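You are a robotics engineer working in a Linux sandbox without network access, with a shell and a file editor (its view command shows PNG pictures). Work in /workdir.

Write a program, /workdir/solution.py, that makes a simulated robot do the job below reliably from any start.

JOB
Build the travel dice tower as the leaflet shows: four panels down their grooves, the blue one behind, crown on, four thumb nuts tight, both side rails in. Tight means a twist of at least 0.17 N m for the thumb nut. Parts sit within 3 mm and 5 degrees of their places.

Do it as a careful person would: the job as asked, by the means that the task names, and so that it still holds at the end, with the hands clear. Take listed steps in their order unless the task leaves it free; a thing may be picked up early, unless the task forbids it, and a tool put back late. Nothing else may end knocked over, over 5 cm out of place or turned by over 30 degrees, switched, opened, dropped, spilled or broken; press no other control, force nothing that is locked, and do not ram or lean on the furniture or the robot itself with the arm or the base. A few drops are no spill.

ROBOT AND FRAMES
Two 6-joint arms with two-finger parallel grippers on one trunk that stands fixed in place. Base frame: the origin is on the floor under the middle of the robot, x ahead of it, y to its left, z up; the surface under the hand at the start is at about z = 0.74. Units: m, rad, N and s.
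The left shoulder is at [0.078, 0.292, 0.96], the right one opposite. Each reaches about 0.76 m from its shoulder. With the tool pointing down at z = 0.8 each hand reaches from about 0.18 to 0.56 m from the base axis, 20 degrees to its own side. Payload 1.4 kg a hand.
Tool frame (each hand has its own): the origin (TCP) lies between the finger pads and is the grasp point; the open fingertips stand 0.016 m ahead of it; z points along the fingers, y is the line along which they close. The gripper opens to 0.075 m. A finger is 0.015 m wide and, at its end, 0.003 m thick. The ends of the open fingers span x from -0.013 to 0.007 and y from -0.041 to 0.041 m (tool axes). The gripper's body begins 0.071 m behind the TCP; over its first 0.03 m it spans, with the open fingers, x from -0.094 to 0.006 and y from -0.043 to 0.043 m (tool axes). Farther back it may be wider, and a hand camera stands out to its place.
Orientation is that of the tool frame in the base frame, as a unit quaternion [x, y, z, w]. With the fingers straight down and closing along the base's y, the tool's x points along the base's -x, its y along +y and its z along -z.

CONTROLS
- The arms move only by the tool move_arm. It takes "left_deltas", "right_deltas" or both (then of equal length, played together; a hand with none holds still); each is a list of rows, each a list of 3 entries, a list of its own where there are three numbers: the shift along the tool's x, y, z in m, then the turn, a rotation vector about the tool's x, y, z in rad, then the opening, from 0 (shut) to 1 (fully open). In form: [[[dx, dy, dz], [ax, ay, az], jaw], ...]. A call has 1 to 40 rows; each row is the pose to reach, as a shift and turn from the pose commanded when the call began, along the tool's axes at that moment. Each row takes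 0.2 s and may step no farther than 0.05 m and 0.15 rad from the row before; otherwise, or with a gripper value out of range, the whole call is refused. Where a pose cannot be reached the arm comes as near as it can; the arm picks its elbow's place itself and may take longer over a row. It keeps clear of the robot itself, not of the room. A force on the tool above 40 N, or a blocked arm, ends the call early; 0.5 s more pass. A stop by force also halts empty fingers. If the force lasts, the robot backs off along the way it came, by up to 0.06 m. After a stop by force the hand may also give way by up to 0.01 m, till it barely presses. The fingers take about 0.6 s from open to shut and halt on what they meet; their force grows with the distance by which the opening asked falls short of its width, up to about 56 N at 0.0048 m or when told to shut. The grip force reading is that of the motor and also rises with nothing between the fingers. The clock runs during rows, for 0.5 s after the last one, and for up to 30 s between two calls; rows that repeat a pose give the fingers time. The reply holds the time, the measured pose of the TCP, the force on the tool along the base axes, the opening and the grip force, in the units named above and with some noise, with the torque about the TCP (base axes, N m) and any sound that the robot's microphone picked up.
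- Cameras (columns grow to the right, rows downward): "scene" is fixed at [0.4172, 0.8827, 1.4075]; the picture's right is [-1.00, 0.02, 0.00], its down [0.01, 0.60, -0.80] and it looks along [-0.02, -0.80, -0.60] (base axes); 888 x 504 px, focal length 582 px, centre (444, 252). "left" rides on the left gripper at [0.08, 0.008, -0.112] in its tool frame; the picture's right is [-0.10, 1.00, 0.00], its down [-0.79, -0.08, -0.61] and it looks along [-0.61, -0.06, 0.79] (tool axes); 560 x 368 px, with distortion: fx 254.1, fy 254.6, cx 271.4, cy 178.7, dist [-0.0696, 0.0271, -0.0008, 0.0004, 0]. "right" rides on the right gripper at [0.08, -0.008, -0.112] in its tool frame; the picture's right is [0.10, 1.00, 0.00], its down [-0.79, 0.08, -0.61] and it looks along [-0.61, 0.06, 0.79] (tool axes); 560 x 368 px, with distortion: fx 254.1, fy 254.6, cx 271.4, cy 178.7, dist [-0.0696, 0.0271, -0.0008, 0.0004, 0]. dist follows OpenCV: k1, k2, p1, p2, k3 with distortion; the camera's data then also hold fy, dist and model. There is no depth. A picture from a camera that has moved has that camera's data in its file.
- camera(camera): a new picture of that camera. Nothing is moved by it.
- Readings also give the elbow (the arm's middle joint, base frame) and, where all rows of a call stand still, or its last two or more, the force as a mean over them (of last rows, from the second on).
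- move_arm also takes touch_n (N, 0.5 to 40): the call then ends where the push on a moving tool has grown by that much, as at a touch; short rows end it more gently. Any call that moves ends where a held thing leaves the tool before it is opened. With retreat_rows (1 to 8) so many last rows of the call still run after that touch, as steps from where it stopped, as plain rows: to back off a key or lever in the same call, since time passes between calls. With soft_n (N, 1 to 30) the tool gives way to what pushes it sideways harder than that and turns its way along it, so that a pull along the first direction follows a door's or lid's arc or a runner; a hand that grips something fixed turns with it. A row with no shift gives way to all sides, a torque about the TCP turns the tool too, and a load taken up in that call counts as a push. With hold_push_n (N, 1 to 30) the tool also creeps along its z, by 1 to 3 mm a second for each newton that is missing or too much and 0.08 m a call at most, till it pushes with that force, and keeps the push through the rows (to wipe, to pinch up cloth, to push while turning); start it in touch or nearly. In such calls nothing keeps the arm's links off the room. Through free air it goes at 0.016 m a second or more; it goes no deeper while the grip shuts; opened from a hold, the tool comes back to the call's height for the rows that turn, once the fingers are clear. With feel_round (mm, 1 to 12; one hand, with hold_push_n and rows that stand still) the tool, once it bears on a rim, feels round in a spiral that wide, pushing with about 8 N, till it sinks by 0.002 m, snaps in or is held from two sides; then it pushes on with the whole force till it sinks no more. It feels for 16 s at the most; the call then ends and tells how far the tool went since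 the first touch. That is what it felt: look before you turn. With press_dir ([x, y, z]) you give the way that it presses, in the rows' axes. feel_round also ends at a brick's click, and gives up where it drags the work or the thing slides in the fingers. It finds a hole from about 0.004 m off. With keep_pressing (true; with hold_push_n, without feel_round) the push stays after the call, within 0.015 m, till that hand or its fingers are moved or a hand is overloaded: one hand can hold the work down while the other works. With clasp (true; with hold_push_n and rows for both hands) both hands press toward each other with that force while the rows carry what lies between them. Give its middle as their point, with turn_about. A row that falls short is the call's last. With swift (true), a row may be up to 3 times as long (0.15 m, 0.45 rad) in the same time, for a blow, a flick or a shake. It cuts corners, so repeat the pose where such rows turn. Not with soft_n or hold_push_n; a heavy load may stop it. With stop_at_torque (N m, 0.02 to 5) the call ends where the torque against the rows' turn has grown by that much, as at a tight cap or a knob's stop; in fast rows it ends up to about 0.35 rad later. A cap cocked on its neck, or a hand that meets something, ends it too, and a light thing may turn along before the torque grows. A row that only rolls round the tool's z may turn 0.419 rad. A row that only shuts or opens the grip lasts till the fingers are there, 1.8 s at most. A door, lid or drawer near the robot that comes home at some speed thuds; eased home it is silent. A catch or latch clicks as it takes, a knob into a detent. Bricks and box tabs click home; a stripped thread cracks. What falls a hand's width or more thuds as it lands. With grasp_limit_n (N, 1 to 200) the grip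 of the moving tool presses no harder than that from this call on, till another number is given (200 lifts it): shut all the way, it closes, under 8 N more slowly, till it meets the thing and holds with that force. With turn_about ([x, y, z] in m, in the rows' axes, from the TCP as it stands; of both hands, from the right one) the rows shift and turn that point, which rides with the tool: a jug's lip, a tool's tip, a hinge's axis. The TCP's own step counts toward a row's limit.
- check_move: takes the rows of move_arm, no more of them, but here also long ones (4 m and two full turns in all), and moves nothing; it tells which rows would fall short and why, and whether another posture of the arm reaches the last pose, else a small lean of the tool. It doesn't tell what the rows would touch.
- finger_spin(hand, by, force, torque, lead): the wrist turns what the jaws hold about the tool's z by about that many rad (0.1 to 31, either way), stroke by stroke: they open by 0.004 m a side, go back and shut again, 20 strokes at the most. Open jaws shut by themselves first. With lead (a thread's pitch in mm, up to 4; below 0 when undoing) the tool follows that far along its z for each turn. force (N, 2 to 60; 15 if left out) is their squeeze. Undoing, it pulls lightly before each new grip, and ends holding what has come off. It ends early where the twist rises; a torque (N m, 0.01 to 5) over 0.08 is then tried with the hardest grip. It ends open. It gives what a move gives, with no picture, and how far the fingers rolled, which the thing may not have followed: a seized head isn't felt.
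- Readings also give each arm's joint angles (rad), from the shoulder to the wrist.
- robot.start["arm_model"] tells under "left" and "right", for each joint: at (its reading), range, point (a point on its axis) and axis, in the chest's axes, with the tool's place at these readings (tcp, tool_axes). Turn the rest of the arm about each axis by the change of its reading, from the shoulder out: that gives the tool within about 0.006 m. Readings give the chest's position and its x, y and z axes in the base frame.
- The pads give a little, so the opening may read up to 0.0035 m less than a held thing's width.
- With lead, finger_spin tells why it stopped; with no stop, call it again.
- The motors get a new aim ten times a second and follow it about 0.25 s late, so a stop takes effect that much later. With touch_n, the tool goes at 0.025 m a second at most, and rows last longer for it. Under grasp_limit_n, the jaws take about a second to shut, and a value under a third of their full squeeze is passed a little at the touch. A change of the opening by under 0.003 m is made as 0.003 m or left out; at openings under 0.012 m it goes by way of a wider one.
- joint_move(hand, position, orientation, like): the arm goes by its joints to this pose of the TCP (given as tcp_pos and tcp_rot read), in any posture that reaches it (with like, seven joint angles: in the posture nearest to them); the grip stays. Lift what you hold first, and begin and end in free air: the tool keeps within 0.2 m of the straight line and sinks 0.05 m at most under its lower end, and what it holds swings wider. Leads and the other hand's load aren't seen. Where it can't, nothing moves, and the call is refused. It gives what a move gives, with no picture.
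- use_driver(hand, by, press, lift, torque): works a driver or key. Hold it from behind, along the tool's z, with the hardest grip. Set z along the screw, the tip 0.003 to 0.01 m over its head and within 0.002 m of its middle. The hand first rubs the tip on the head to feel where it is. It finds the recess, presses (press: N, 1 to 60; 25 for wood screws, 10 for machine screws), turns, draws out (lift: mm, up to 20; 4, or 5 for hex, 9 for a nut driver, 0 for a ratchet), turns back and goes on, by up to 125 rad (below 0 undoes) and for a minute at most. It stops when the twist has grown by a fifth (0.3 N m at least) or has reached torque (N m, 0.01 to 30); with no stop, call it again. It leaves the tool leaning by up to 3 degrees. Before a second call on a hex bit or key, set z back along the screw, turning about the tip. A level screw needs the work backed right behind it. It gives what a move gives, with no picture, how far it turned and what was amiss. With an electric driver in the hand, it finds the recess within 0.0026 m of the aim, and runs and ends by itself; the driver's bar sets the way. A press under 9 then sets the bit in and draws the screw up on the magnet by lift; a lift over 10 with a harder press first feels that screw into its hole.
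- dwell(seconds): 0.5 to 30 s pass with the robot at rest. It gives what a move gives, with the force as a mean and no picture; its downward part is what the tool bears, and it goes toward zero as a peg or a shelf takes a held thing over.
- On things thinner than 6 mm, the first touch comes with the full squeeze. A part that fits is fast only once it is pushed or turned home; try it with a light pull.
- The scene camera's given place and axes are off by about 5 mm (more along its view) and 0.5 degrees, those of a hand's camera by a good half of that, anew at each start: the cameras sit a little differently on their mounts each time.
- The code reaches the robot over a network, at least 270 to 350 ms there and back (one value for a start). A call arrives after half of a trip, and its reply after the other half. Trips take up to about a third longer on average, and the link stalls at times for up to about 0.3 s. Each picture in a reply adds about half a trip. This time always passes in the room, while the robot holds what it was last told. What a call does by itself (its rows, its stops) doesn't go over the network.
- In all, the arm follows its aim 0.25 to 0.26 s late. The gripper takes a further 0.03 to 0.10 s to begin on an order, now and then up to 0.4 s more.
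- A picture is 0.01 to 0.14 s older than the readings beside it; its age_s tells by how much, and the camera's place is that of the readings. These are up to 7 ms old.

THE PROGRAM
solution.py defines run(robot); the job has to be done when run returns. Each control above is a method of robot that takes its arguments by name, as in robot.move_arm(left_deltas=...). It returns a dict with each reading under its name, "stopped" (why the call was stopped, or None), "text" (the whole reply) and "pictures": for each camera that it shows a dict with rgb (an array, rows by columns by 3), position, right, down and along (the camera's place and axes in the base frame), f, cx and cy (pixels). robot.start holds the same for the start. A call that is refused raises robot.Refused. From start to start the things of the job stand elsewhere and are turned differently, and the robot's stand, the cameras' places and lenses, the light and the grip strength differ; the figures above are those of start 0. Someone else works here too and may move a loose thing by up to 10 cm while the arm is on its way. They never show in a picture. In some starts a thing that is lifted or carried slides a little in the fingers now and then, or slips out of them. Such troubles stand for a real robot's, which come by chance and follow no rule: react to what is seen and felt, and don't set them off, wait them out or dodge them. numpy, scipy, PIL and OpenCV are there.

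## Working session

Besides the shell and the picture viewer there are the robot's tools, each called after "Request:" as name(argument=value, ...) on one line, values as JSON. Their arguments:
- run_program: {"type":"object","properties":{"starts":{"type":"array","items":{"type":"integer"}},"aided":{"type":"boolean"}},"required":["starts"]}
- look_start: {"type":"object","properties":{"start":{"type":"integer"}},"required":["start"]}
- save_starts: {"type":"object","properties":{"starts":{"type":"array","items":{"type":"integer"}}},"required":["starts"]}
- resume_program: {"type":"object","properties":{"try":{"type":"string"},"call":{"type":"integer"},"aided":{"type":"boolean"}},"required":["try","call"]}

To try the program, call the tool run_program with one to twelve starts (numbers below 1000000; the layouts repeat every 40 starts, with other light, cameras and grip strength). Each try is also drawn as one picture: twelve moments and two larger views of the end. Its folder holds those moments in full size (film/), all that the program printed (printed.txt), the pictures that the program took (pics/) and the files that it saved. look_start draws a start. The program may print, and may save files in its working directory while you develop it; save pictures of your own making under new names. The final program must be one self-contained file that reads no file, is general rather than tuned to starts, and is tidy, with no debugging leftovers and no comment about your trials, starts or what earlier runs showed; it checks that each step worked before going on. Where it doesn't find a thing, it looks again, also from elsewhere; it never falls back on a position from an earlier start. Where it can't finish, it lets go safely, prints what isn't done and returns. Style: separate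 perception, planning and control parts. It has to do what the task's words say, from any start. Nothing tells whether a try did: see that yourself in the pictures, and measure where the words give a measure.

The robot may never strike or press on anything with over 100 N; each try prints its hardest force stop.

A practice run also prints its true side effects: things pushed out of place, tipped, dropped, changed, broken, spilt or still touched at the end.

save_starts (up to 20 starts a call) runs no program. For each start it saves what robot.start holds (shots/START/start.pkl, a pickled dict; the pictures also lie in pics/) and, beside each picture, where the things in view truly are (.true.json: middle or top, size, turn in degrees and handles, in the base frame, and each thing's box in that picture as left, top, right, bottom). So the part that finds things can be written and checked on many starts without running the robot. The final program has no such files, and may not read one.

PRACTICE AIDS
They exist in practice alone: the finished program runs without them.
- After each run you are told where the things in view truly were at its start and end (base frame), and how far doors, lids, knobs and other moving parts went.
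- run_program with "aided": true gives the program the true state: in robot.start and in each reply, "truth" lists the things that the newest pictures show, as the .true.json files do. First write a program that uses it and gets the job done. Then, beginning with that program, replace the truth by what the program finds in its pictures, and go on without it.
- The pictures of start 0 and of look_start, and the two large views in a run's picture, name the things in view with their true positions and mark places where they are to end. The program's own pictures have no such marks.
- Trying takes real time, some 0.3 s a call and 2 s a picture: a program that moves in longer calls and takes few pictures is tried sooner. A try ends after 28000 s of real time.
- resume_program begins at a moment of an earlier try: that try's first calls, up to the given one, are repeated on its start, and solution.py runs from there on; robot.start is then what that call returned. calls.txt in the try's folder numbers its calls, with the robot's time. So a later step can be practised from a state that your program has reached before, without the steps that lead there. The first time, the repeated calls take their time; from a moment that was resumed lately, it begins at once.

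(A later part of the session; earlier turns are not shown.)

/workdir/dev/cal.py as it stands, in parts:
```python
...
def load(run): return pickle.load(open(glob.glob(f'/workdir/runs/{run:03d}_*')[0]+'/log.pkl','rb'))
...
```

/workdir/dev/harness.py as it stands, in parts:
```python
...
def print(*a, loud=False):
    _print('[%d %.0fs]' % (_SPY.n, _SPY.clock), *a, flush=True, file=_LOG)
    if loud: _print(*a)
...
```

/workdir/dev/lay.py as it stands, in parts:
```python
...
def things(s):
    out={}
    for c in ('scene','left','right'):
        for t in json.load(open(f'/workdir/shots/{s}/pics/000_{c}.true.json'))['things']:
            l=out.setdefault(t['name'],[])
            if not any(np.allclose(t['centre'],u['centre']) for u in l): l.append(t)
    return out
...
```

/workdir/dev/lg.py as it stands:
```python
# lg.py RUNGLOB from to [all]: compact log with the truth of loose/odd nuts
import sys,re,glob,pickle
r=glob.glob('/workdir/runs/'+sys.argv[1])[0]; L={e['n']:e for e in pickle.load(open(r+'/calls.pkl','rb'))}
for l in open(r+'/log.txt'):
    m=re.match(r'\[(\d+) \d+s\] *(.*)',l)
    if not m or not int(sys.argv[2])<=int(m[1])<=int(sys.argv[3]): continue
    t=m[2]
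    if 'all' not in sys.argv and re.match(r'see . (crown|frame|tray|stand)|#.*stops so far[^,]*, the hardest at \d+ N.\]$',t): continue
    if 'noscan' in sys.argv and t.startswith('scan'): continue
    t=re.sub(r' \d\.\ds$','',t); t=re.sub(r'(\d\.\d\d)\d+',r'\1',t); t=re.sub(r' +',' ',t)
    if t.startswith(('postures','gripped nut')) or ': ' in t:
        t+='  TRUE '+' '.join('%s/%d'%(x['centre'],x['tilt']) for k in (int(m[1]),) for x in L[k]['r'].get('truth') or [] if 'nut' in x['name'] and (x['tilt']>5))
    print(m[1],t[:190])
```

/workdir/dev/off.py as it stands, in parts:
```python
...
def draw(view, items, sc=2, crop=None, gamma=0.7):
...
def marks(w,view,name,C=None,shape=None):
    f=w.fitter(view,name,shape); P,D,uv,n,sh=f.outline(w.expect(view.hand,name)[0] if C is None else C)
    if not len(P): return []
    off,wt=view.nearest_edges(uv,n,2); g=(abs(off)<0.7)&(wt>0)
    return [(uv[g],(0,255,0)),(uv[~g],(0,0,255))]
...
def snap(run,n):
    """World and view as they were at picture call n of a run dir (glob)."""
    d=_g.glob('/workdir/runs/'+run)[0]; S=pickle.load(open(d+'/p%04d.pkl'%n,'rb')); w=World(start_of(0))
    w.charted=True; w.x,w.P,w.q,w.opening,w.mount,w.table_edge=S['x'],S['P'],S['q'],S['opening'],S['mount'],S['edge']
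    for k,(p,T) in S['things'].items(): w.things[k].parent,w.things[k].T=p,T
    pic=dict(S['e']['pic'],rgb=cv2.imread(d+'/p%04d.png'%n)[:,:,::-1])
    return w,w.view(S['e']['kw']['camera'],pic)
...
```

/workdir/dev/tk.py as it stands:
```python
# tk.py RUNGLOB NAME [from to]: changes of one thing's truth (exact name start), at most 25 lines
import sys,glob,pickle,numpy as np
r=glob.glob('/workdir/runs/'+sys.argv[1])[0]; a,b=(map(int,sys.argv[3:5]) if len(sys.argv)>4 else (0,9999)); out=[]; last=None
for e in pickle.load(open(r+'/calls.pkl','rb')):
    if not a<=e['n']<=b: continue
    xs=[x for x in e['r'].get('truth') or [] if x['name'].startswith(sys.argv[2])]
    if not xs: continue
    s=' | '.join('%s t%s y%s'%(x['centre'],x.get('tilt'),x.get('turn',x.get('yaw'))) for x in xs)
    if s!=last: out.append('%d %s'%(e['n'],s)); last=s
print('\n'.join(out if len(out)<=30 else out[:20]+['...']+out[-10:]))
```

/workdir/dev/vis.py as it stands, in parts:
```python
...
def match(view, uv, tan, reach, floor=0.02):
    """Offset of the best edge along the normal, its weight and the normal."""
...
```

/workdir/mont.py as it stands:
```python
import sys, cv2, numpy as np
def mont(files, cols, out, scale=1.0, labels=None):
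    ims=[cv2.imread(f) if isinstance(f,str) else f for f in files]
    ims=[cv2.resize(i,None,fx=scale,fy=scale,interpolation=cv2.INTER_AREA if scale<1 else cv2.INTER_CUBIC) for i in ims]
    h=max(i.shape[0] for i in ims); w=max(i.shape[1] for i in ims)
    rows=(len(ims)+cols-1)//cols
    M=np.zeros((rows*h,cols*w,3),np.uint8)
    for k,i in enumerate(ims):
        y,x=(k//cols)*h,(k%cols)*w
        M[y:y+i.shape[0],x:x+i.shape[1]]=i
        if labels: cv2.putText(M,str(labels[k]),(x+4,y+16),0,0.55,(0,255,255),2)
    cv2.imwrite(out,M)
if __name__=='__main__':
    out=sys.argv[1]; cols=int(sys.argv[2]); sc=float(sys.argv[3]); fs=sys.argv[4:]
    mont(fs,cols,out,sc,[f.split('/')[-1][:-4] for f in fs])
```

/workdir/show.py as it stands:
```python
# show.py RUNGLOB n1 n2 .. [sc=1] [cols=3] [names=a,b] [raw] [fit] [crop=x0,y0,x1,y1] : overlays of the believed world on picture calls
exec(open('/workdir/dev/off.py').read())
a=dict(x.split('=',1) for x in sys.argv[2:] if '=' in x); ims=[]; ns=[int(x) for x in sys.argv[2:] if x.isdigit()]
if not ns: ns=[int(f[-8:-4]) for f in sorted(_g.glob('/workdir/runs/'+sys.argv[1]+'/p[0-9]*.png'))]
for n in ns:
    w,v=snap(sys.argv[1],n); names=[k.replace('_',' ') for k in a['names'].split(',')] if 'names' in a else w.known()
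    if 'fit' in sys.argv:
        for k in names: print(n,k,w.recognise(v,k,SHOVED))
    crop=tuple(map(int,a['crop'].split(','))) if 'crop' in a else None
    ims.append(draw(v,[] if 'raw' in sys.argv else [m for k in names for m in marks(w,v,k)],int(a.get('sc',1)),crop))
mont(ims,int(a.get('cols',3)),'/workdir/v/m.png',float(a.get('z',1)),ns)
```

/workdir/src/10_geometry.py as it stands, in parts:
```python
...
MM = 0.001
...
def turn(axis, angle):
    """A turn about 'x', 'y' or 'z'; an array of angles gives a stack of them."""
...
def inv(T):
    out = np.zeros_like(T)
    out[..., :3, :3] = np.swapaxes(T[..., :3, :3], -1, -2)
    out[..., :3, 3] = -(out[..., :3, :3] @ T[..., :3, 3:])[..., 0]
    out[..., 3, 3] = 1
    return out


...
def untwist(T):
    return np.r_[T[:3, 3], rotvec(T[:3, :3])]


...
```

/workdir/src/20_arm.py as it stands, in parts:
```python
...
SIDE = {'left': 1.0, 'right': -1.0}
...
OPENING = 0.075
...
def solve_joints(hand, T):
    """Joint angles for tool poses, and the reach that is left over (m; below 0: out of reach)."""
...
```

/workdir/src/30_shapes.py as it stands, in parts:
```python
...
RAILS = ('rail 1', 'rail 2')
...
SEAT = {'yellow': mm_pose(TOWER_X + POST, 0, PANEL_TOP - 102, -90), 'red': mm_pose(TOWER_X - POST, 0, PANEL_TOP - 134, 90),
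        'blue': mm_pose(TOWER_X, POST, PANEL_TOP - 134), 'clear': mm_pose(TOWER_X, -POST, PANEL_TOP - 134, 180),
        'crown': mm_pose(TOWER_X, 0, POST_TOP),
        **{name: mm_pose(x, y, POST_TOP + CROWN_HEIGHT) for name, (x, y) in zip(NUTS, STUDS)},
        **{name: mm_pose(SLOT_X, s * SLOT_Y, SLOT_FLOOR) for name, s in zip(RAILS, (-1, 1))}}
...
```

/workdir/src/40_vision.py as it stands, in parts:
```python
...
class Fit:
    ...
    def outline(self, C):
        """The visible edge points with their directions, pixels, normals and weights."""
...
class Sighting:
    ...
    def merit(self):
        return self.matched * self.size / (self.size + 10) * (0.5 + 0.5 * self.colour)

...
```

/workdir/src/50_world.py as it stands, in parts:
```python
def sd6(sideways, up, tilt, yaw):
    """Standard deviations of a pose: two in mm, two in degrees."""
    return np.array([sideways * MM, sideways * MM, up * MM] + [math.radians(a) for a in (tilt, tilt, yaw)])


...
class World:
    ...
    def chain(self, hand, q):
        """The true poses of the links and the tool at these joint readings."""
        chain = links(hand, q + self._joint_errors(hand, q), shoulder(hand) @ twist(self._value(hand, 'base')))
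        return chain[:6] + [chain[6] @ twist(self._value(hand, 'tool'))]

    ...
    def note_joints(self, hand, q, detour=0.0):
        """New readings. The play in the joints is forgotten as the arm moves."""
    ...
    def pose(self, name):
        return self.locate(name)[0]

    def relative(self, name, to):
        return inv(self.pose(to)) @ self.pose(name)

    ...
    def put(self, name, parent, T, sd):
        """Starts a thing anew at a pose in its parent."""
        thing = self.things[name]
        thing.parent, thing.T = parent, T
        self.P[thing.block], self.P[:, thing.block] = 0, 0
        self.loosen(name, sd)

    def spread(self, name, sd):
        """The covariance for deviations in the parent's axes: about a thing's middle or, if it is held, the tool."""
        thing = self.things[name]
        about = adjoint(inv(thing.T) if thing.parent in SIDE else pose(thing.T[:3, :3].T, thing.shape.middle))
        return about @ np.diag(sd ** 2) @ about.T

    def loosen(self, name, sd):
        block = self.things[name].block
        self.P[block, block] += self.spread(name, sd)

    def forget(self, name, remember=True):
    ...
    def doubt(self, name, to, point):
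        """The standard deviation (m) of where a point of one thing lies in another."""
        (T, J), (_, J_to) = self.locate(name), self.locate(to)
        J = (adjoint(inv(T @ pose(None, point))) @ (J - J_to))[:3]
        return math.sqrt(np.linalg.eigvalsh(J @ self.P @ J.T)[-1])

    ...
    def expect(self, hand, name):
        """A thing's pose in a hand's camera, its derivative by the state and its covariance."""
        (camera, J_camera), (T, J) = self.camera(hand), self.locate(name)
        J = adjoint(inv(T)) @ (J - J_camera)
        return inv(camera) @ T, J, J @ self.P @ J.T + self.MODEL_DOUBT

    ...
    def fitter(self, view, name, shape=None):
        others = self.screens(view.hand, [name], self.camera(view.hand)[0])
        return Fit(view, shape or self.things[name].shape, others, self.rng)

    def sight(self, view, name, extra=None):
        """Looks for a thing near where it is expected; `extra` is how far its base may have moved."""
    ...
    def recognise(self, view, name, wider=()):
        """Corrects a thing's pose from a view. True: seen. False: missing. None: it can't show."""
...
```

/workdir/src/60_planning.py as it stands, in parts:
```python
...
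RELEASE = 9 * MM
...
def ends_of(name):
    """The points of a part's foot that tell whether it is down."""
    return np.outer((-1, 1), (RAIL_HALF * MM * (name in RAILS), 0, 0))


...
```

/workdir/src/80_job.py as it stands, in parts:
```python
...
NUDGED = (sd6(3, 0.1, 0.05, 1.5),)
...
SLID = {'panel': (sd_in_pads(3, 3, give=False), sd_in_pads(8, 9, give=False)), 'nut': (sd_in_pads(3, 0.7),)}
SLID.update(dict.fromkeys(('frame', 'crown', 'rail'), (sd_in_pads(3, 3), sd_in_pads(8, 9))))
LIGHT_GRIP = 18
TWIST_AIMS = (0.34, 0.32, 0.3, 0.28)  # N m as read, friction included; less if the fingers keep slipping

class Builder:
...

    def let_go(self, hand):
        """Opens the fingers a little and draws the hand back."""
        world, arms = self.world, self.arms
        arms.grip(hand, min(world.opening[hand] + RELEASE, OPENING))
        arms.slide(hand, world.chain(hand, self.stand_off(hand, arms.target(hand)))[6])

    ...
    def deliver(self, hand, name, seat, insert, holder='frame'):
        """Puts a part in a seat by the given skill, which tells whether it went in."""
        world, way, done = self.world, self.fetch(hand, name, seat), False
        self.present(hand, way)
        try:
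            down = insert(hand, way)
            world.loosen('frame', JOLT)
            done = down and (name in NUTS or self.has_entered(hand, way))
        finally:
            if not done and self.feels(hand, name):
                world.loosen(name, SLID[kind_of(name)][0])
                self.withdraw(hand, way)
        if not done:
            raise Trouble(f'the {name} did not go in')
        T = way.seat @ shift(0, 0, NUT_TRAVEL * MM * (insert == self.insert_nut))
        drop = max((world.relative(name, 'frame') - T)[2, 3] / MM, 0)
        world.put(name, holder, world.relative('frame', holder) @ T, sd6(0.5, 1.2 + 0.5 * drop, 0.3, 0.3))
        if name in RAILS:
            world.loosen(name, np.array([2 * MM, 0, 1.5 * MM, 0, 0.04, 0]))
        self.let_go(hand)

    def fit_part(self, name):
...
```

```bash
cd /workdir; python dev/tk.py 034_start204 "clear" 140 200 | head -20; python dev/tk.py 034_start204 "tower" 140 300; python show.py 034_start204 172 175 176 191 fit cols=2 names=clear sc=2 >/dev/null
```

```text
140 [0.436, 0.298, 0.815] t0 y-101.0
147 [0.435, 0.298, 0.815] t1 y-101.0
148 [0.433, 0.298, 0.845] t0 y-101.0
150 [0.275, 0.101, 0.971] t6 y-99.0
157 [0.302, 0.099, 0.972] t6 y-99.0
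160 [0.303, 0.1, 0.958] t6 y-99.0
161 [0.301, 0.1, 0.96] t6 y-100.0
162 [0.302, 0.101, 0.958] t6 y-99.0
163 [0.302, 0.106, 0.958] t6 y-99.0
164 [0.302, 0.109, 0.959] t6 y-96.0
165 [0.305, 0.102, 0.945] t1 y-90.0
166 [0.306, 0.102, 0.914] t1 y-90.0
167 [0.306, 0.101, 0.883] t1 y-90.0
168 [0.306, 0.101, 0.852] t1 y-90.0
169 [0.306, 0.102, 0.835] t0 y-90.0
173 [0.306, 0.102, 0.825] t0 y-90.0
140 [0.351, 0.046, 0.827] t0 y-90.0
```

View /workdir/v/m.png

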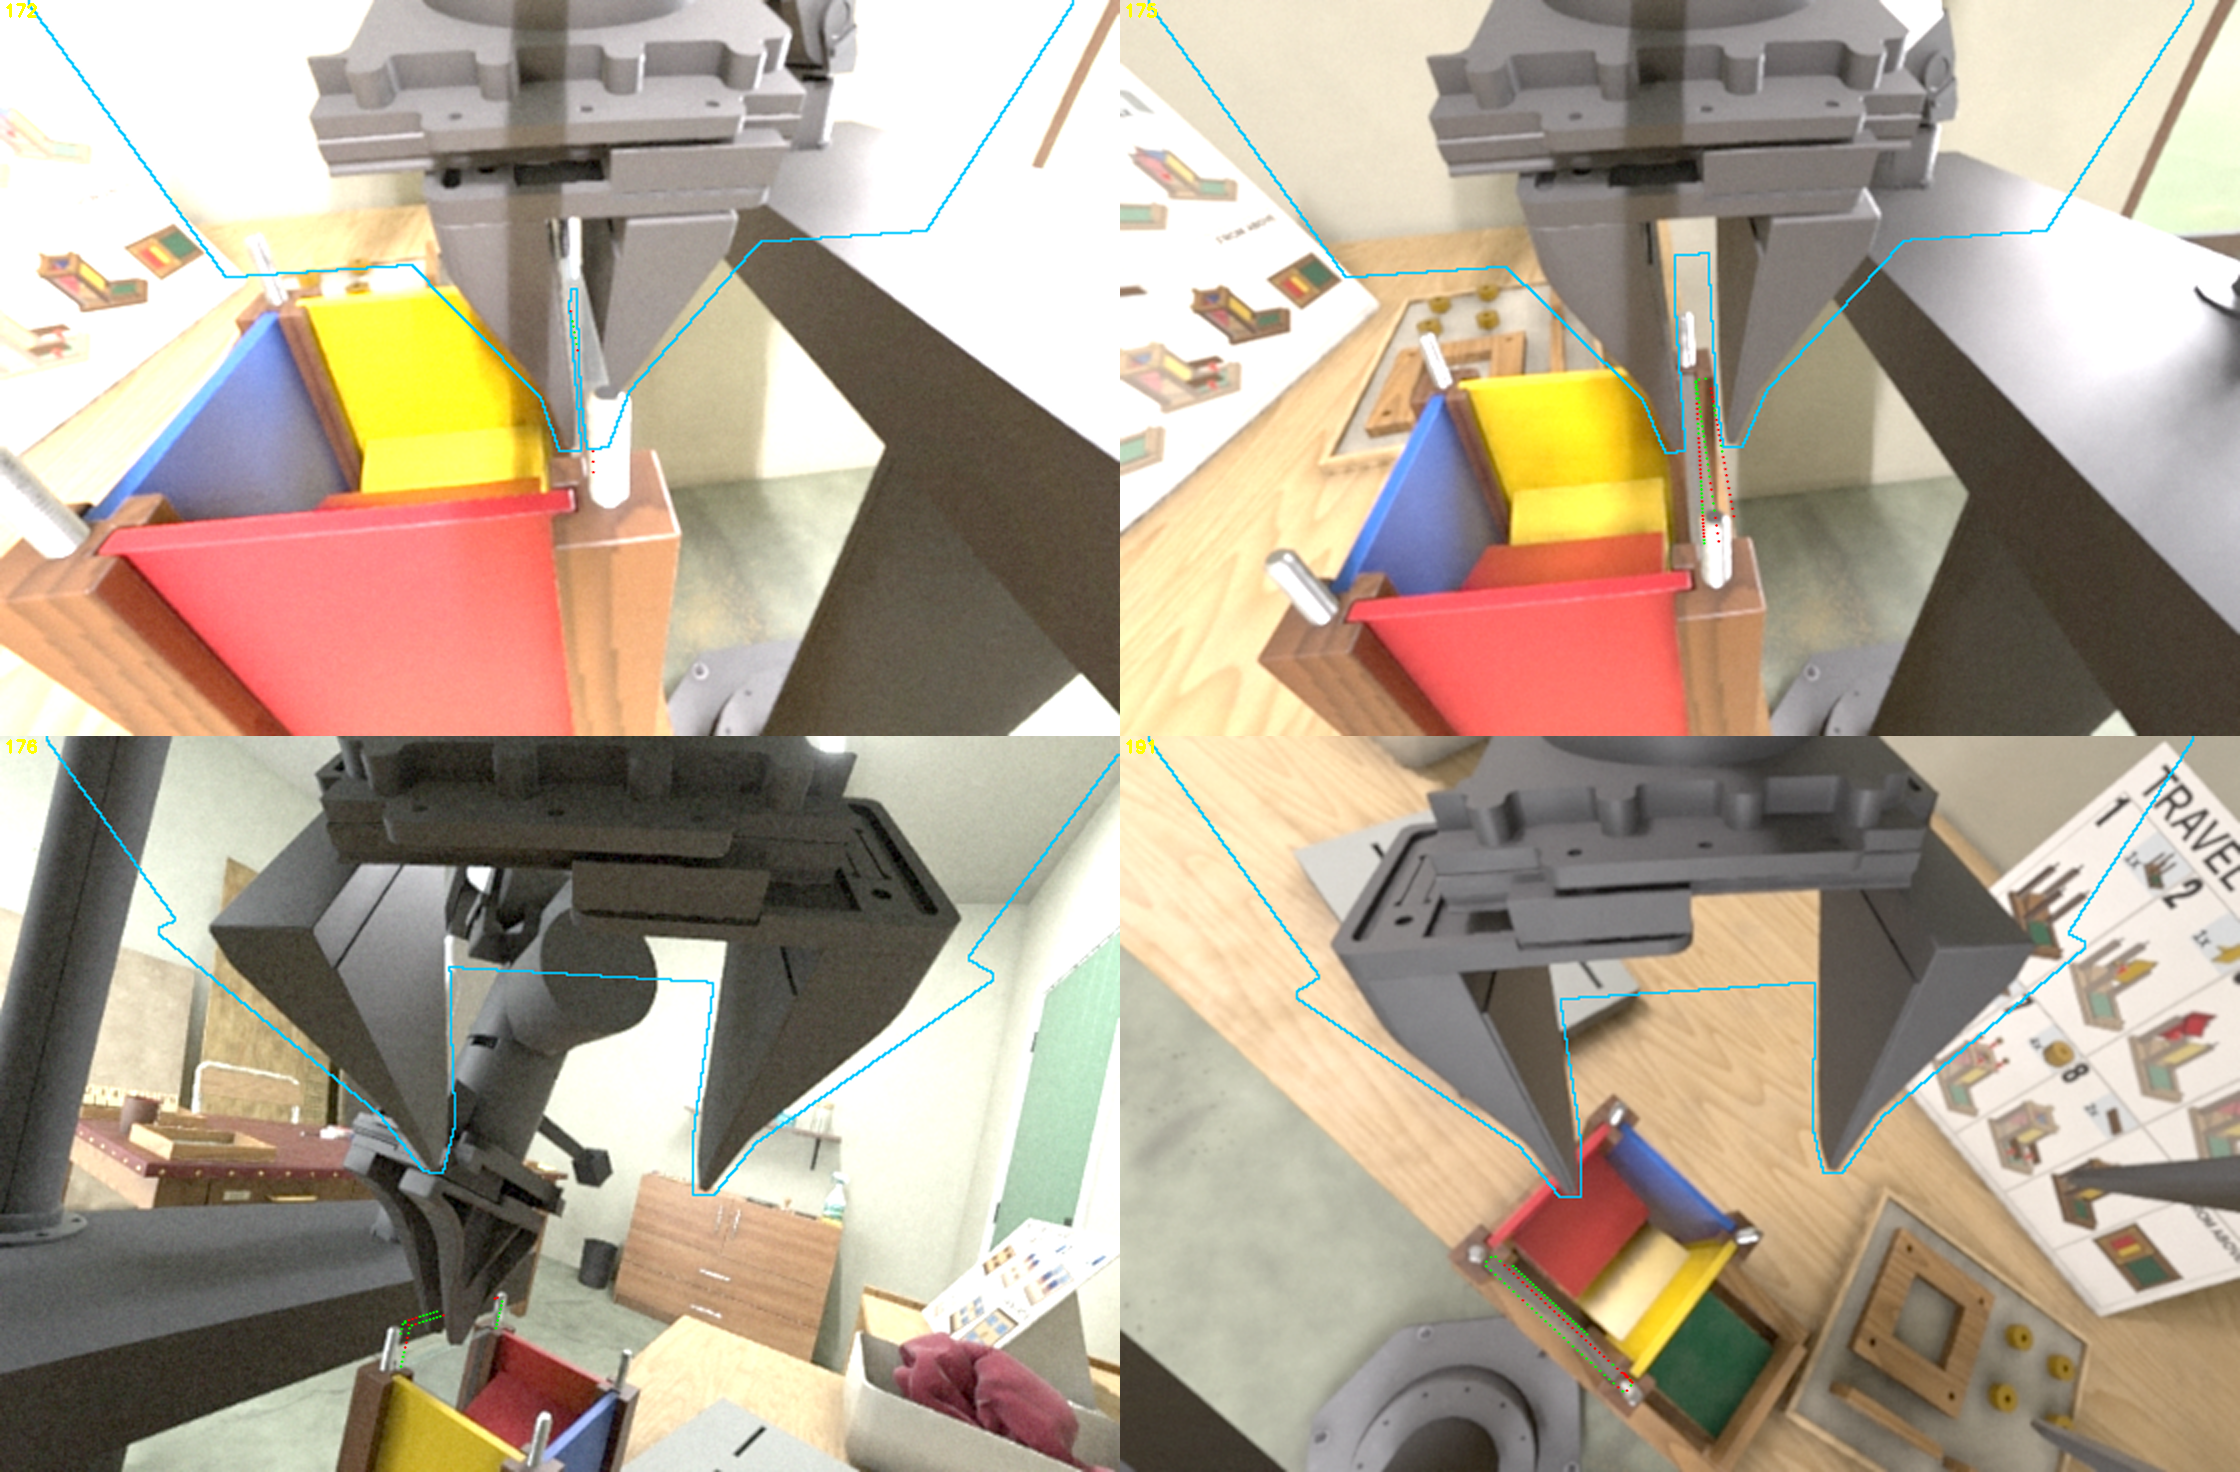

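```bash
cd /workdir; for r in 203 211 226 219; do n=$(grep -m1 "nut . is not where" runs/034_start$r/log.txt | sed 's/\[\([0-9]*\).*/\1/'); echo "== $r $n"; python dev/lg.py 034_start$r $((n-2)) $((n)) noscan | cut -c1-130; python dev/tk.py 034_start$r "thumb" $((n-6)) $((n+2)) | sed 's/ t0 y[-0-9.]*//g' | cut -c1-140| tail -2; done; for r in 205 215; do n=$(grep -m1 "does not go home" runs/034_start$r/log.txt | sed 's/\[\([0-9]*\).*/\1/'); echo "== $r $n"; python dev/lg.py 034_start$r $((n-14)) $((n+22)) noscan | cut -c1-130 | head -34; python dev/tk.py 034_start$r "side" $((n-14)) $((n+22)) | cut -c1-140| tail -8; done
```

```text
== 203 207
205 seated [-0.00 0.00 0.00 -0.00 -0.00 -3.14] 0.11 0.00
205 ===== fit the nut 1
207 see r nut 1 False (0.38 n68 c0.8 s2) (0.46 n67 c0.7 s6) moved 0.0 0.0
207 fit the nut 1: the nut 1 is not where it was  TRUE 
201 [0.572, -0.261, 0.753] | [0.58, -0.316, 0.753] | [0.515, -0.269, 0.753] | [0.523, -0.325, 0.753]
== 211 206
204 seated [-0.00 0.00 -0.00 -0.00 -0.00 0.00] -0.06 0.00
204 ===== fit the nut 1
206 see r nut 1 False (0.06 n68 c0.0 s1) (0.06 n68 c0.0 s1) moved 0.0 0.0
206 fit the nut 1: the nut 1 is not where it was  TRUE 
200 [0.409, -0.355, 0.753] | [0.414, -0.411, 0.753] | [0.351, -0.361, 0.753] | [0.356, -0.416, 0.753]
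205 [0.409, -0.355, 0.753] | [0.414, -0.411, 0.753] | [0.406, -0.306, 0.753] | [0.356, -0.416, 0.753]
== 226 207
205 seated [-0.00 -0.00 -0.00 -0.00 0.00 0.00] -0.39 0.00
205 ===== fit the nut 1
207 see r nut 1 False (0.09 n67 c0.0 s1) (0.80 n59 c1.0 s2243) moved 0.0 0.0
207 fit the nut 1: the nut 1 is not where it was  TRUE 
201 [0.513, -0.41, 0.753] | [0.517, -0.466, 0.753] | [0.456, -0.414, 0.753] | [0.469, -0.475, 0.753]
206 [0.513, -0.41, 0.753] | [0.517, -0.466, 0.753] | [0.456, -0.414, 0.753] | [0.468, -0.445, 0.753]
== 219 235
233 see r nut 1 True (0.58 n64 c1.0 s1) moved 0.3 0.0
233 seated [-0.00 0.00 0.00 -0.00 -0.00 1.57] 6.43 0.00
233 ===== fit the nut 2
235 see r nut 2 False (0.00 n68 c0.0 s0) (0.26 n52 c0.7 s893) moved 0.0 0.0
235 fit the nut 2: the nut 2 is not where it was  TRUE 
229 [0.424, -0.26, 0.753] | [0.429, -0.315, 0.753] | [0.239, 0.161, 0.918] | [0.372, -0.321, 0.753]
234 [0.418, -0.176, 0.753] | [0.429, -0.315, 0.753] | [0.239, 0.161, 0.918] | [0.372, -0.321, 0.753]
== 205 732
718 steer [ 48 0 -10] -> [47.35 0.52 -7.50 0.01 -0.00 -0.00 ] [1.4, -1.4, 2.5]
720 see r rail 2 True (0.61 n36 c1.0 s2) moved 0.0 0.1
720 entered [True, True] [[-49.67 -0.09 -0.40]
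723 see l rail 2 False (0.45 n56 c1.0 s4) moved 0.0 0.0
724 see r rail 2 True (0.60 n98 c1.0 s2) moved 0.7 1.2
726 see r rail 2 False (0.47 n86 c1.0 s13) moved 0.0 0.0
728 see r rail 2 False (0.55 n160 c1.0 s55) moved 0.0 0.0
730 see r rail 2 False (0.27 n116 c1.0 s42) moved 0.0 0.0
732 see r rail 2 True (0.59 n154 c1.0 s19) moved 5.7 0.6
732 seated [ 0.00 0.00 0.00 -0.00 0.01 0.00] 4.14 0.00
732 fit the rail 2: the rail 2 does not go home  TRUE 
737 see r rail 2 False (0.31 n161 c1.0 s1) moved 0.0 0.0
739 see r rail 2 False (0.57 n98 c1.0 s45) moved 0.0 0.0
741 see r rail 2 True (0.63 n134 c1.0 s1) moved 1.0 0.4
743 see r rail 2 True (0.52 n129 c1.0 s1) moved 1.0 0.1
744 see l rail 2 False (0.30 n61 c1.0 s0) moved 0.0 0.0
745 see r rail 2 False (0.50 n129 c1.0 s1) moved 0.0 0.0
747 see r rail 2 False (0.25 n143 c1.0 s1) moved 0.0 0.0
749 see r rail 2 False (0.16 n97 c1.0 s1) moved 0.0 0.0
751 see r rail 2 True (0.60 n132 c1.0 s2) moved 0.3 0.1
751 seated [ 0.00 -0.00 0.00 -0.00 -0.00 -0.00] 3.23 0.00
753 see r rail 2 True (0.58 n114 c1.0 s12) moved 0.6 0.6
718 [0.438, -0.071, 0.766] t0 y101.0 | [0.35, -0.088, 0.766] t0 y100.0
722 [0.435, -0.072, 0.767] t14 y101.0 | [0.35, -0.088, 0.766] t0 y100.0
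== 215 609
595 see r rail 1 True (0.42 n70 c1.0 s1) (0.72 n65 c1.0 s297) moved 8.1 7.9
596 see l rail 1 True (0.50 n36 c1.0 s3) moved 0.5 0.2
596 watch [51.91 2.93 13.73 -0.04 -0.01 -0.00] doubt 1.12
601 steer [46. -0. -5.8 0.08] -> [44.91 -0.68 -0.49 0.09 0.01 0.01] [-2.4, -5.6, 9.9]
602 steer [53.75 0. -3.5 0.08] -> [47.20 3.51 -3.98 0.09 -0.01 -0.01] [-0.1, 1.1, 0.5]
603 steer [ 48 0 -10] -> [45.47 1.95 -6.99 0.02 -0.00 -0.00] [0.5, -6.2, 8.2]
605 entered [True, False] [[-50.38 1.60 0.70]
608 see l rail 1 True (0.80 n56 c1.0 s13) moved 4.8 5.5
609 see r rail 1 True (0.69 n99 c1.0 s3) moved 0.5 0.6
609 seated [-0.00 0.00 0.00 0.00 0.08 -0.00] 7.56 0.00
609 fit the rail 1: the rail 1 does not go home  TRUE 
617 see r rail 1 True (0.85 n149 c1.0 s9) moved 0.2 0.4
618 see l rail 1 True (0.82 n56 c1.0 s2) moved 0.2 0.1
619 see r rail 1 True (0.88 n150 c1.0 s5) moved 0.1 0.2
619 seated [-0.00 0.00 0.00 -0.00 0.08 -0.00] 7.51 0.00
621 see r rail 1 True (0.63 n79 c1.0 s1) moved 0.1 0.0
625 gripped rail 1 0.00 [ 0.00 -0.00 -0.00 0.00 -0.00 -0.00]
627 see r rail 1 True (0.74 n66 c1.0 s0) moved 0.3 0.4
629 see r rail 1 True (0.83 n66 c1.0 s0) moved 0.0 0.1
630 see l rail 1 True (0.76 n48 c1.0 s2) moved 0.5 0.1
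630 watch [44.04 0.34 32.10 0.08 -0.00 0.00] doubt 0.53
599 [0.304, -0.1, 0.782] t11 y87.0 | [0.42, -0.306, 0.761] t0 y-90.0
600 [0.304, -0.1, 0.781] t11 y88.0 | [0.42, -0.306, 0.761] t0 y-90.0
601 [0.305, -0.1, 0.78] t9 y87.0 | [0.42, -0.306, 0.761] t0 y-90.0
602 [0.307, -0.101, 0.776] t9 y88.0 | [0.42, -0.306, 0.761] t0 y-90.0
603 [0.307, -0.099, 0.77] t4 y88.0 | [0.42, -0.306, 0.761] t0 y-90.0
626 [0.304, -0.1, 0.8] t4 y88.0 | [0.42, -0.306, 0.761] t0 y-90.0
628 [0.306, -0.106, 0.808] t5 y88.0 | [0.42, -0.306, 0.761] t0 y-90.0
631 [0.307, -0.102, 0.784] t5 y88.0 | [0.42, -0.306, 0.761] t0 y-90.0
```

```bash
cd /workdir; cat > dev/railt.py <<'E'
# railt.py RUNGLOB..: tilts of the rails at the end, and any rail that stood at slot height while tilted
import sys, glob, pickle, numpy as np
for run in sorted(sum([glob.glob('runs/'+g) for g in sys.argv[1:]],[])):
    try: calls = pickle.load(open(run+'/calls.pkl','rb'))
    except Exception: continue
    end=None; odd=[]
    for e in calls:
        t = e['r'].get('truth') or []
        R=[x for x in t if 'rail' in x['name']]
        if len(R)==2: end=(e['n'],[(x['centre'][2],x.get('tilt',0)) for x in R])
        for x in R:
            if 0.7645<x['centre'][2]<0.7685 and x.get('tilt',0)>=3 and min(e['r'].get('left_grip_width',0),e['r'].get('right_grip_width',0))>0.015: odd.append((e['n'],x['tilt']))
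    if end and (odd or any(t>1 for _,t in end[1])): print(run[5:], len(calls), end, odd[:2])
    elif end: print('.',end='')
E
python dev/railt.py '025*' '026*' '028*' '031*' '032*' '033*' '034*'; python - <<'E'
exec(open('/workdir/dev/off.py').read())
L={e['n']:e for e in pickle.load(open('/workdir/runs/034_start205/calls.pkl','rb'))}
w,v=snap('034_start205',723)
F=w.pose('frame')@SEAT['rail 2']
for n in range(716,723):
    e=L[n]
    if e['f']!='move_arm': continue
    h='left' if 'left_deltas' in e['kw'] else 'right'
    q=np.delete(e['r'][h+'_joint angles'],2); T=inv(F)@w.chain(h,q)[6]
    A=inv(F)@w.chain(h,solve_joints(h,pose(Rotation.from_quat(e['r'][h+'_tcp_rot']).as_matrix(),e['r'][h+'_tcp_pos']))[0])[6]
    print(n,h,len(e['kw'][h+'_deltas']),T[:3,3]*1e3,T[:3,2],e['r'][h+'_grip_width'],e['r'][h+'_force'],np.round(np.array(e['kw'][h+'_deltas'][-1][0])*1e3,1))
E
```

```text
.........026_start68 707 (707, [(0.766, 0), (0.77, 4)]) []
.................031_start69 697 (697, [(0.761, 0), (0.763, 90)]) []
......032_start20030 107 (107, [(0.761, 0), (0.78, 26)]) []
032_start23038 134 (134, [(0.766, 180), (0.761, 0)]) [(125, 180), (126, 180)]
..............034_start205 780 (780, [(0.766, 0), (0.766, 0)]) [(722, 14), (725, 14)]
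.........716 right 12 [ 1.645 -0.751 29.132] [-0.62  -0.    -0.785] 0.009 [-0.2, -0.4, 0.0] [ 5.2 -0.1  7.8]
717 right 7 [ 5.276 -0.18  30.648] [-0.623 -0.003 -0.782] 0.009 [-1.0, 2.3, -1.1] [ 4.4  0.2 -6.4]
718 right 14 [ 0.733  0.026 25.86 ] [-0.565  0.003 -0.825] 0.009 [1.4, -1.4, 2.5] [ 0.8 -0.6 12.6]
721 right 2 [ 0.734 -0.063 25.86 ] [-0.565  0.003 -0.825] 0.0179 [-0.7, -1.3, 1.8] [0. 0. 0.]
722 right 5 [24.615 -4.222 65.41 ] [-0.555 -0.013 -0.832] 0.0179 [-0.3, 0.2, -0.8] [ -6.7   3.1 -54.4]
```

```bash
cd /workdir; python dev/lg.py 034_start215 586 596 noscan | cut -c1-130; python dev/tk.py 034_start215 side 586 598 | cut -c1-50; cat > /tmp/v1.py <<'E'
exec(open('/workdir/dev/off.py').read())
ims=[]
for run,n,name in [('034_start215',592,'rail 1'),('034_start215',595,'rail 1')]:
    w,v=snap(run,n); w.recognise(v,'frame',NUDGED)
    C=w.expect(v.hand,name)[0]; uv=w.fitter(v,name).outline(C)[2]; c=uv.mean(0).astype(int)
    crop=(max(c[0]-90,0),max(c[1]-90,0),max(c[0]-90,0)+180,max(c[1]-90,0)+180)
    ims.append(draw(v,[],sc=3,crop=crop))
    for e in (None,SLID['rail'][0]):
        s=w.sight(v,name,e); print(s.merit(), untwist(inv(C)@s.C))
        ims.append(draw(v,marks(w,v,name,s.C),sc=3,crop=crop))
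ims=[cv2.resize(i,(480,480)) for i in ims]
cv2.imwrite('/workdir/v/m.png',np.vstack([np.hstack(ims[:3]),np.hstack(ims[3:])]))
E
python /tmp/v1.py; sed -n '330,400p' src/60_planning.py
```

```text
586 gripped rail 1 0.00 [ 0.00 -0.00 0.00 0.00 -0.00 -0.00]
588 see r rail 1 True (0.68 n92 c1.0 s5) moved 3.0 1.2
592 see r rail 1 True (0.70 n91 c1.0 s3) moved 0.2 0.3
593 see l rail 1 True (0.73 n44 c1.0 s2) moved 0.2 0.1
593 watch [48.57 0.21 31.06 0.07 0.00 0.00] doubt 0.56
595 see r rail 1 True (0.42 n70 c1.0 s1) (0.72 n65 c1.0 s297) moved 8.1 7.9
596 see l rail 1 True (0.50 n36 c1.0 s3) moved 0.5 0.2
596 watch [51.91 2.93 13.73 -0.04 -0.01 -0.00] doubt 1.12
586 [0.421, -0.432, 0.761] t0 y-90.0 | [0.42, -0.3
587 [0.418, -0.432, 0.791] t1 y-90.0 | [0.42, -0.3
589 [0.309, -0.11, 0.808] t3 y86.0 | [0.42, -0.306
590 [0.307, -0.107, 0.807] t3 y88.0 | [0.42, -0.30
592 [0.306, -0.107, 0.807] t3 y88.0 | [0.42, -0.30
594 [0.308, -0.103, 0.786] t4 y88.0 | [0.42, -0.30
597 [0.303, -0.1, 0.781] t10 y88.0 | [0.42, -0.306
598 [0.303, -0.1, 0.781] t11 y87.0 | [0.42, -0.306
0.702241562332114 [0.    0.    0.    0.01  0.004 0.   ]
0.7241987106095497 [-0.     0.    -0.     0.012  0.007  0.001]
0.41875621233213306 [-0.     0.    -0.     0.001  0.003 -0.002]
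0.698774488756899 [ 0.006  0.001  0.006 -0.009 -0.041  0.008]
    if near.any():
        room = Room(world, hand, [name], width + margin, partner=False)
        shut = hand_balls(width + 0.2 * margin)
        balls = np.vstack([room.balls, shut[shut[:, 2] > 0]])
        gaps = room.ball_gaps(*arm_balls(world.chain(hand, q[:, near]), balls)).min(0)
        tips = np.r_[np.zeros(9, bool), balls[:, 2] > -0.02]
        slack[near] = np.minimum(slack[near], np.minimum(8 * gaps[:, tips].min(1) + 0.03, 3 * gaps[:, ~tips].min(1) - 0.01))
    return slack


def rate_plans(world, hand, name, seat, frames, held=None):
    """For each pose of the frame: the best rating of a part's move, and its grip and way in."""
    G, cost = grips_for(name) if held is None else (held[None], np.zeros(1))
    cost = cost + world.whim * world.rng.random(len(cost))
    rating = np.minimum(rate_pickups(world, hand, name, world.pose(name) @ G) if held is None else np.ones(1), 0.04)
    best, plans = np.full(len(frames), -1.0), [None] * len(frames)
    for way in ways_in(name, seat):
        passes = np.array(way.passes())
        short = shortfall(world, way, held) * MM if name in PANELS and held is not None else 0
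        passes[0, 2, 3] += short
        room = np.min([finger_room(world, name, T @ G) for T in passes], 0) - MM
        usable = np.flatnonzero((rating > 0) & (room > 0) | (held is not None))
        if len(usable):
            slack = world.joints_for(hand, frames[:, None, None] @ passes[:, None] @ G[usable])[1].min(1)
            total = np.minimum(slack, np.minimum(rating, 8 * room)[usable]) - 0.05 * short
            pick = (total - 0.5 * cost[usable]).argmax(1)
            for k, g in enumerate(pick):
                if total[k, g] - 0.5 * cost[usable[g]] > best[k]:
                    best[k], plans[k] = total[k, g] - 0.5 * cost[usable[g]], (G[usable[g]], way)
    return best, plans


def choose_hand(world, name, seat):
    """The hand that best takes a part to its seat, and its rating."""
    ratings = {hand: rate_plans(world, hand, name, seat, world.pose('frame')[None])[0][0] for hand in SIDE}
    return max(ratings.items(), key=lambda entry: entry[1])


def nut_grip(yaw, pitch):
    """Tool poses that put the middle of the pads' ends on a nut's rim."""
    return shift(0, 0, (9.5 + 3 * np.abs(np.sin(pitch))) * MM) @ hand_down(yaw, pitch) @ shift(MM, 0, -10.5 * MM)


def rate_turning(world, hand, nuts, pitches=(0.0, 0.2, 0.4, 0.6)):
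    """For poses of a nut: the reach left over in a quarter turn, for each pitch and each middle yaw."""
    yaws = np.arange(24) * math.pi / 12
    pitch, yaw = lattice(pitches, yaws).T
    slack = world.joints_for(hand, shift(*(nuts[:, :3, 3] + (0, 0, 0.008)).T)[:, None] @ nut_grip(yaw, pitch))[1]
    slack = slack.reshape(len(nuts), len(pitches), len(yaws))
    return np.min([np.roll(slack, k, 2) for k in range(-3, 4)], 0)


def choose_stroke(world, name):
    """The hand, and its tool poses in a nut's axes, for the longest and most upright clockwise stroke."""
    options = []
    for hand, pitch in itertools.product(SIDE, (0.2, 0.35, 0.5, 0.65)):
        room = Room(world, hand, [name], WIDTH['nut'] + MARGIN['nut'], partner=False)
        G = shift(0, 0, 0.8 * MM) @ nut_grip(-np.arange(0, 4 * math.pi, STROKE_STEP), pitch)
        q, slack = world.joints_for(hand, world.pose(name) @ G)
        fine = slack > 1.5 * SPARE_REACH
        fine[fine] = room.gaps(q[fine]) > 5 * MM if fine.any() else False
        for first, last in np.flatnonzero(np.diff(np.r_[0, fine, 0])).reshape(-1, 2):
            if last - first > 7:
                options.append(((last - first - 7) / (0.2 + 2 * pitch) * (1 + 0.08 * SIDE[hand]), hand, G[first:last]))
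    return max(options, key=lambda option: option[0], default=(0, None, None))[1:]


# ---------------------------------------------------------------------- fallen parts

def choose_tumble(world, name):
    """The hand, the grip and the tool's pose over the tray that leave a fallen nut most nearly upright and in reach."""
```

View /workdir/v/m.png

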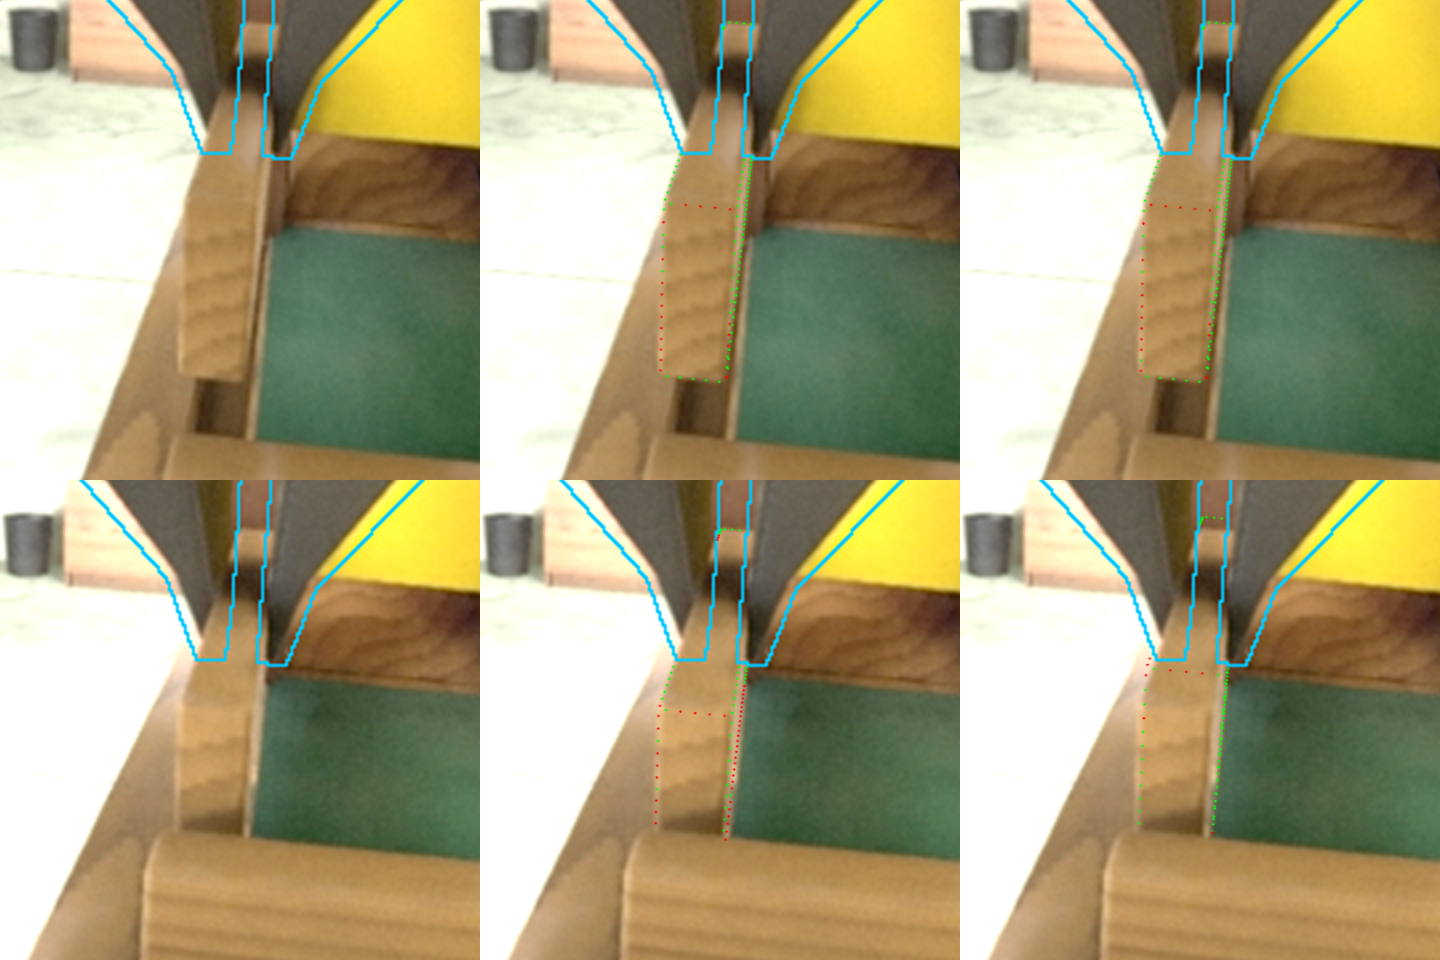

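```bash
cd /workdir; grep -n "RELEASE" src/*.py; cat > /tmp/e5.py <<'E'
from dev.ed import *
sub(50, '''    def loosen(self, name, sd):
        block = self.things[name].block
        self.P[block, block] += self.spread(name, sd)
''', '''    def loosen(self, name, sd, about_foot=False):
        block = self.things[name].block
        self.P[block, block] += np.diag(sd ** 2) if about_foot else self.spread(name, sd)
''')
sub(80, "            world.loosen(name, np.array([2 * MM, 0, 1.5 * MM, 0, 0.04, 0]))\n        self.let_go(hand)\n",
        "            world.loosen(name, CANTED, about_foot=True)\n        self.let_go(hand, RELEASE * (1 + (name in RAILS)))\n")
sub(80, "LIGHT_GRIP = 18\n", "CANTED = np.array([2 * MM, 0, 1.5 * MM, 0.1, 0.04, 0])  # a rail may stick in its slot with one end up, or leaning\nLIGHT_GRIP = 18\n")
sub(80, '''    def let_go(self, hand):''', '''    def let_go(self, hand, by=RELEASE):''')
sub(80, "min(world.opening[hand] + RELEASE, OPENING)", "min(world.opening[hand] + by, OPENING)")
E
python /tmp/e5.py; cat > dev/t37.py <<'E'
# replay the looks at released rails with a doubt of their lean
exec(open('/workdir/dev/off.py').read())
import glob,re
for d in sorted(sum([glob.glob('/workdir/runs/'+g) for g in sys.argv[1:]],[])):
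    lines=open(d+'/log.txt').read().split('\n'); cur=None; start=None; out=[]
    for l in lines:
        m=re.match(r'\[(\d+) \d+s\] *(.*)',l)
        if not m: continue
        n,t=int(m[1]),m[2]
        if t.startswith('===== '): cur=t[14:] if 'fit the rail' in t else None
        if cur and t.startswith('entered'): start=n
        if cur and start and t.startswith('seated'):
            pics=[k for k in range(start+1,n+1) if os.path.exists(d+'/p%04d.pkl'%k)]; start=None
            w=None; res=''
            for k in pics:
                w1,v=snap(d.split('/')[-1],k)
                if w is None:
                    w=w1; w.loosen(cur,np.array([0,0,0,0.1,0,0]),True)
                else:
                    for h in SIDE: w.note_joints(h,w1.q[h]); w.opening[h]=w1.opening[h]
                    w.latest[v.hand]=v
                w.recognise(v,'crown'); w.recognise(v,'frame'); r=w.recognise(v,cur)
                T=w.relative(cur,'frame'); b=w.things[cur].block
                res+=' %s%.0f±%.0f'%({True:'',False:'x',None:'-'}[r],math.degrees(math.asin(T[1,2])),math.degrees(math.sqrt(w.P[b,b][3,3])))
            out.append(res+' d%.1f'%(1e3*max(w.doubt(cur,'frame',e) for e in ends_of(cur))))
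    print(d[-12:],' |'.join(out),flush=True)
E
(timeout 560 python dev/t37.py '034*' > /tmp/a.txt 2>&1 &  timeout 560 python dev/t37.py '033*' '031*' > /tmp/b.txt 2>&1; wait); cat /tmp/a.txt /tmp/b.txt
```

```text
src/60_planning.py:213:RELEASE = 9 * MM
src/60_planning.py:314:    balls = hand_balls(WIDTH[kind_of(name)] + RELEASE)
src/80_job.py:205:        arms.grip(hand, min(world.opening[hand] + RELEASE, OPENING))
034_start203  -2±2 -3±1 d0.8 | -3±2 -2±1 d0.6
034_start204 
034_start205  3±2 2±1 d0.8 | -10±2 -12±0 -13±0 -13±0 -13±0 -13±0 d0.4 | 1±2 -0±1 d0.9
034_start209  -1±2 -2±1 d0.6 | 19±1 22±1 d0.7
034_start211  2±2 0±1 d0.8 | 2±1 -1±1 d0.9
034_start215  4±2 0±0 d0.7 | 3±2 1±1 d0.9 | -0±2 -1±0 d0.8
034_start217  14±1 19±1 d0.9 | 1±2 1±0 d0.8
034_start219  -1±2 -0±1 -0±1 d0.9 | 2±1 -1±0 d0.9
034_start225  1±2 1±1 1±1 d0.6 | -0±2 -0±1 d0.7
034_start226  2±2 1±1 d0.8 | -1±2 0±1 d0.7
034_start233  -0±2 -0±1 d0.7 | -2±2 0±1 d0.5
034_start239  -2±2 -1±1 d0.6 | 1±2 -1±1 d0.8
/031_start53 
/031_start58 
/031_start61 
/031_start62 
/031_start63 
/031_start64 
/031_start67 
/031_start69 
/031_start72 
/031_start74 
/031_start76 
/031_start77 
033_start160  16±2 x16±2 18±1 d1.1 | 3±2 -1±1 d0.8
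033_start162  3±2 1±1 d0.8 | 0±2 -0±1 d0.8
033_start167  0±2 -0±0 d1.0 | 1±1 -0±1 d0.5
033_start168  17±1 20±1 20±0 d0.7 | 1±2 -1±0 d1.0
033_start172  0±2 -0±1 d0.9 | 0±2 -0±0 d0.8
033_start176  2±2 2±0 2±0 d0.6 | 3±2 0±0 d0.8
033_start181  4±2 1±1 d1.0 | 3±1 2±1 1±0 d0.6
033_start188  2±2 1±1 d0.9 | 1±1 0±1 d0.6
033_start189  2±2 2±1 2±1 d1.1 | 1±2 0±1 d0.7
033_start190 
033_start195  4±2 2±1 d0.5 | 1±2 -0±1 d0.5
033_start198  2±2 1±1 d0.9 | -0±2 -0±1 d0.7
```

```bash
cd /workdir; cat > dev/t38.py <<'E'
# merits of released rails for three leans
exec(open('/workdir/dev/off.py').read())
import glob,re
for d in sorted(sum([glob.glob('/workdir/runs/'+g) for g in sys.argv[1:]],[])):
    lines=open(d+'/log.txt').read().split('\n'); cur=None; start=None; out=[]
    for l in lines:
        m=re.match(r'\[(\d+) \d+s\] *(.*)',l)
        if not m: continue
        n,t=int(m[1]),m[2]
        if t.startswith('===== '): cur=t[14:] if 'fit the rail' in t else None
        if cur and t.startswith('entered'): start=n
        if cur and start and t.startswith('seated'):
            pics=[k for k in range(start+1,n+1) if os.path.exists(d+'/p%04d.pkl'%k)]; start=None
            res=''; T0=None
            for k in pics:
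                w,v=snap(d.split('/')[-1],k)
                w.recognise(v,'crown'); w.recognise(v,'frame')
                if T0 is None: T0=w.things[cur].T
                ms=[]
                for lean in (-0.24,0,0.24):
                    w.put(cur,'frame',T0@turn('x',lean),sd6(0.7,1.2,0.5,0.3)); w.loosen(cur,np.array([2*MM,0,1.5*MM,0.02,0.04,0]),True)
                    s=w.sight(v,cur); ms.append(s.merit() if s else 0)
                res+=' (%s)'%' '.join('%02d'%(100*x) for x in ms)
            out.append(res)
    if out: print(d[-3:],' |'.join(out),flush=True)
E
(timeout 560 python dev/t38.py '034*' > /tmp/a.txt 2>&1 &  timeout 560 python dev/t38.py '033*' > /tmp/b.txt 2>&1; wait); cat /tmp/a.txt /tmp/b.txt
```

```text
203  (81 88 72) (61 71 58) | (53 84 80) (79 78 44)
205  (67 73 57) (74 69 44) | (68 80 76) (52 60 60) (38 66 63) (48 62 67) (49 48 64) (50 51 90) | (78 73 55) (73 76 49)
209  (81 82 69) (68 72 56) | (77 79 73) (58 86 76)
211  (75 75 54) (84 89 48) | (72 82 80) (76 89 85)
215  (77 81 71) (33 71 57) | (80 81 69) (33 79 53) | (58 81 62) (81 83 51)
217  (78 64 71) (60 86 81) | (63 74 59) (61 87 80)
219  (69 79 71) (39 85 68) (56 63 48) | (60 77 52) (85 89 47)
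225  (62 62 64) (75 86 76) (57 65 66) | (79 85 82) (81 86 85)
226  (68 78 73) (79 84 60) | (58 80 76) (85 88 64)
233  (78 75 61) (63 78 44) | (63 83 61) (56 83 74)
239  (82 86 59) (59 74 51) | (50 83 77) (39 86 84)
160  (59 49 42) (64 85 81) (58 67 63) | (53 83 84) (51 78 77)
162  (72 79 59) (70 73 49) | (71 80 75) (56 80 78)
167  (70 65 50) (84 91 87) | (79 86 57) (54 90 87)
168  (57 67 66) (48 85 84) (73 79 70) | (75 81 56) (87 85 52)
172  (55 65 62) (77 78 57) | (74 81 62) (84 87 59)
176  (72 74 67) (70 83 48) (57 70 80) | (45 79 72) (49 80 75)
181  (70 70 42) (52 84 81) | (80 76 54) (86 92 50) (66 88 83)
188  (62 69 68) (52 80 77) | (84 87 71) (76 76 56)
189  (66 64 63) (41 75 66) (59 72 59) | (58 80 72) (52 71 72)
195  (68 83 74) (81 82 49) | (56 84 63) (83 85 52)
198  (46 77 71) (69 78 50) | (57 83 69) (47 81 81)
```

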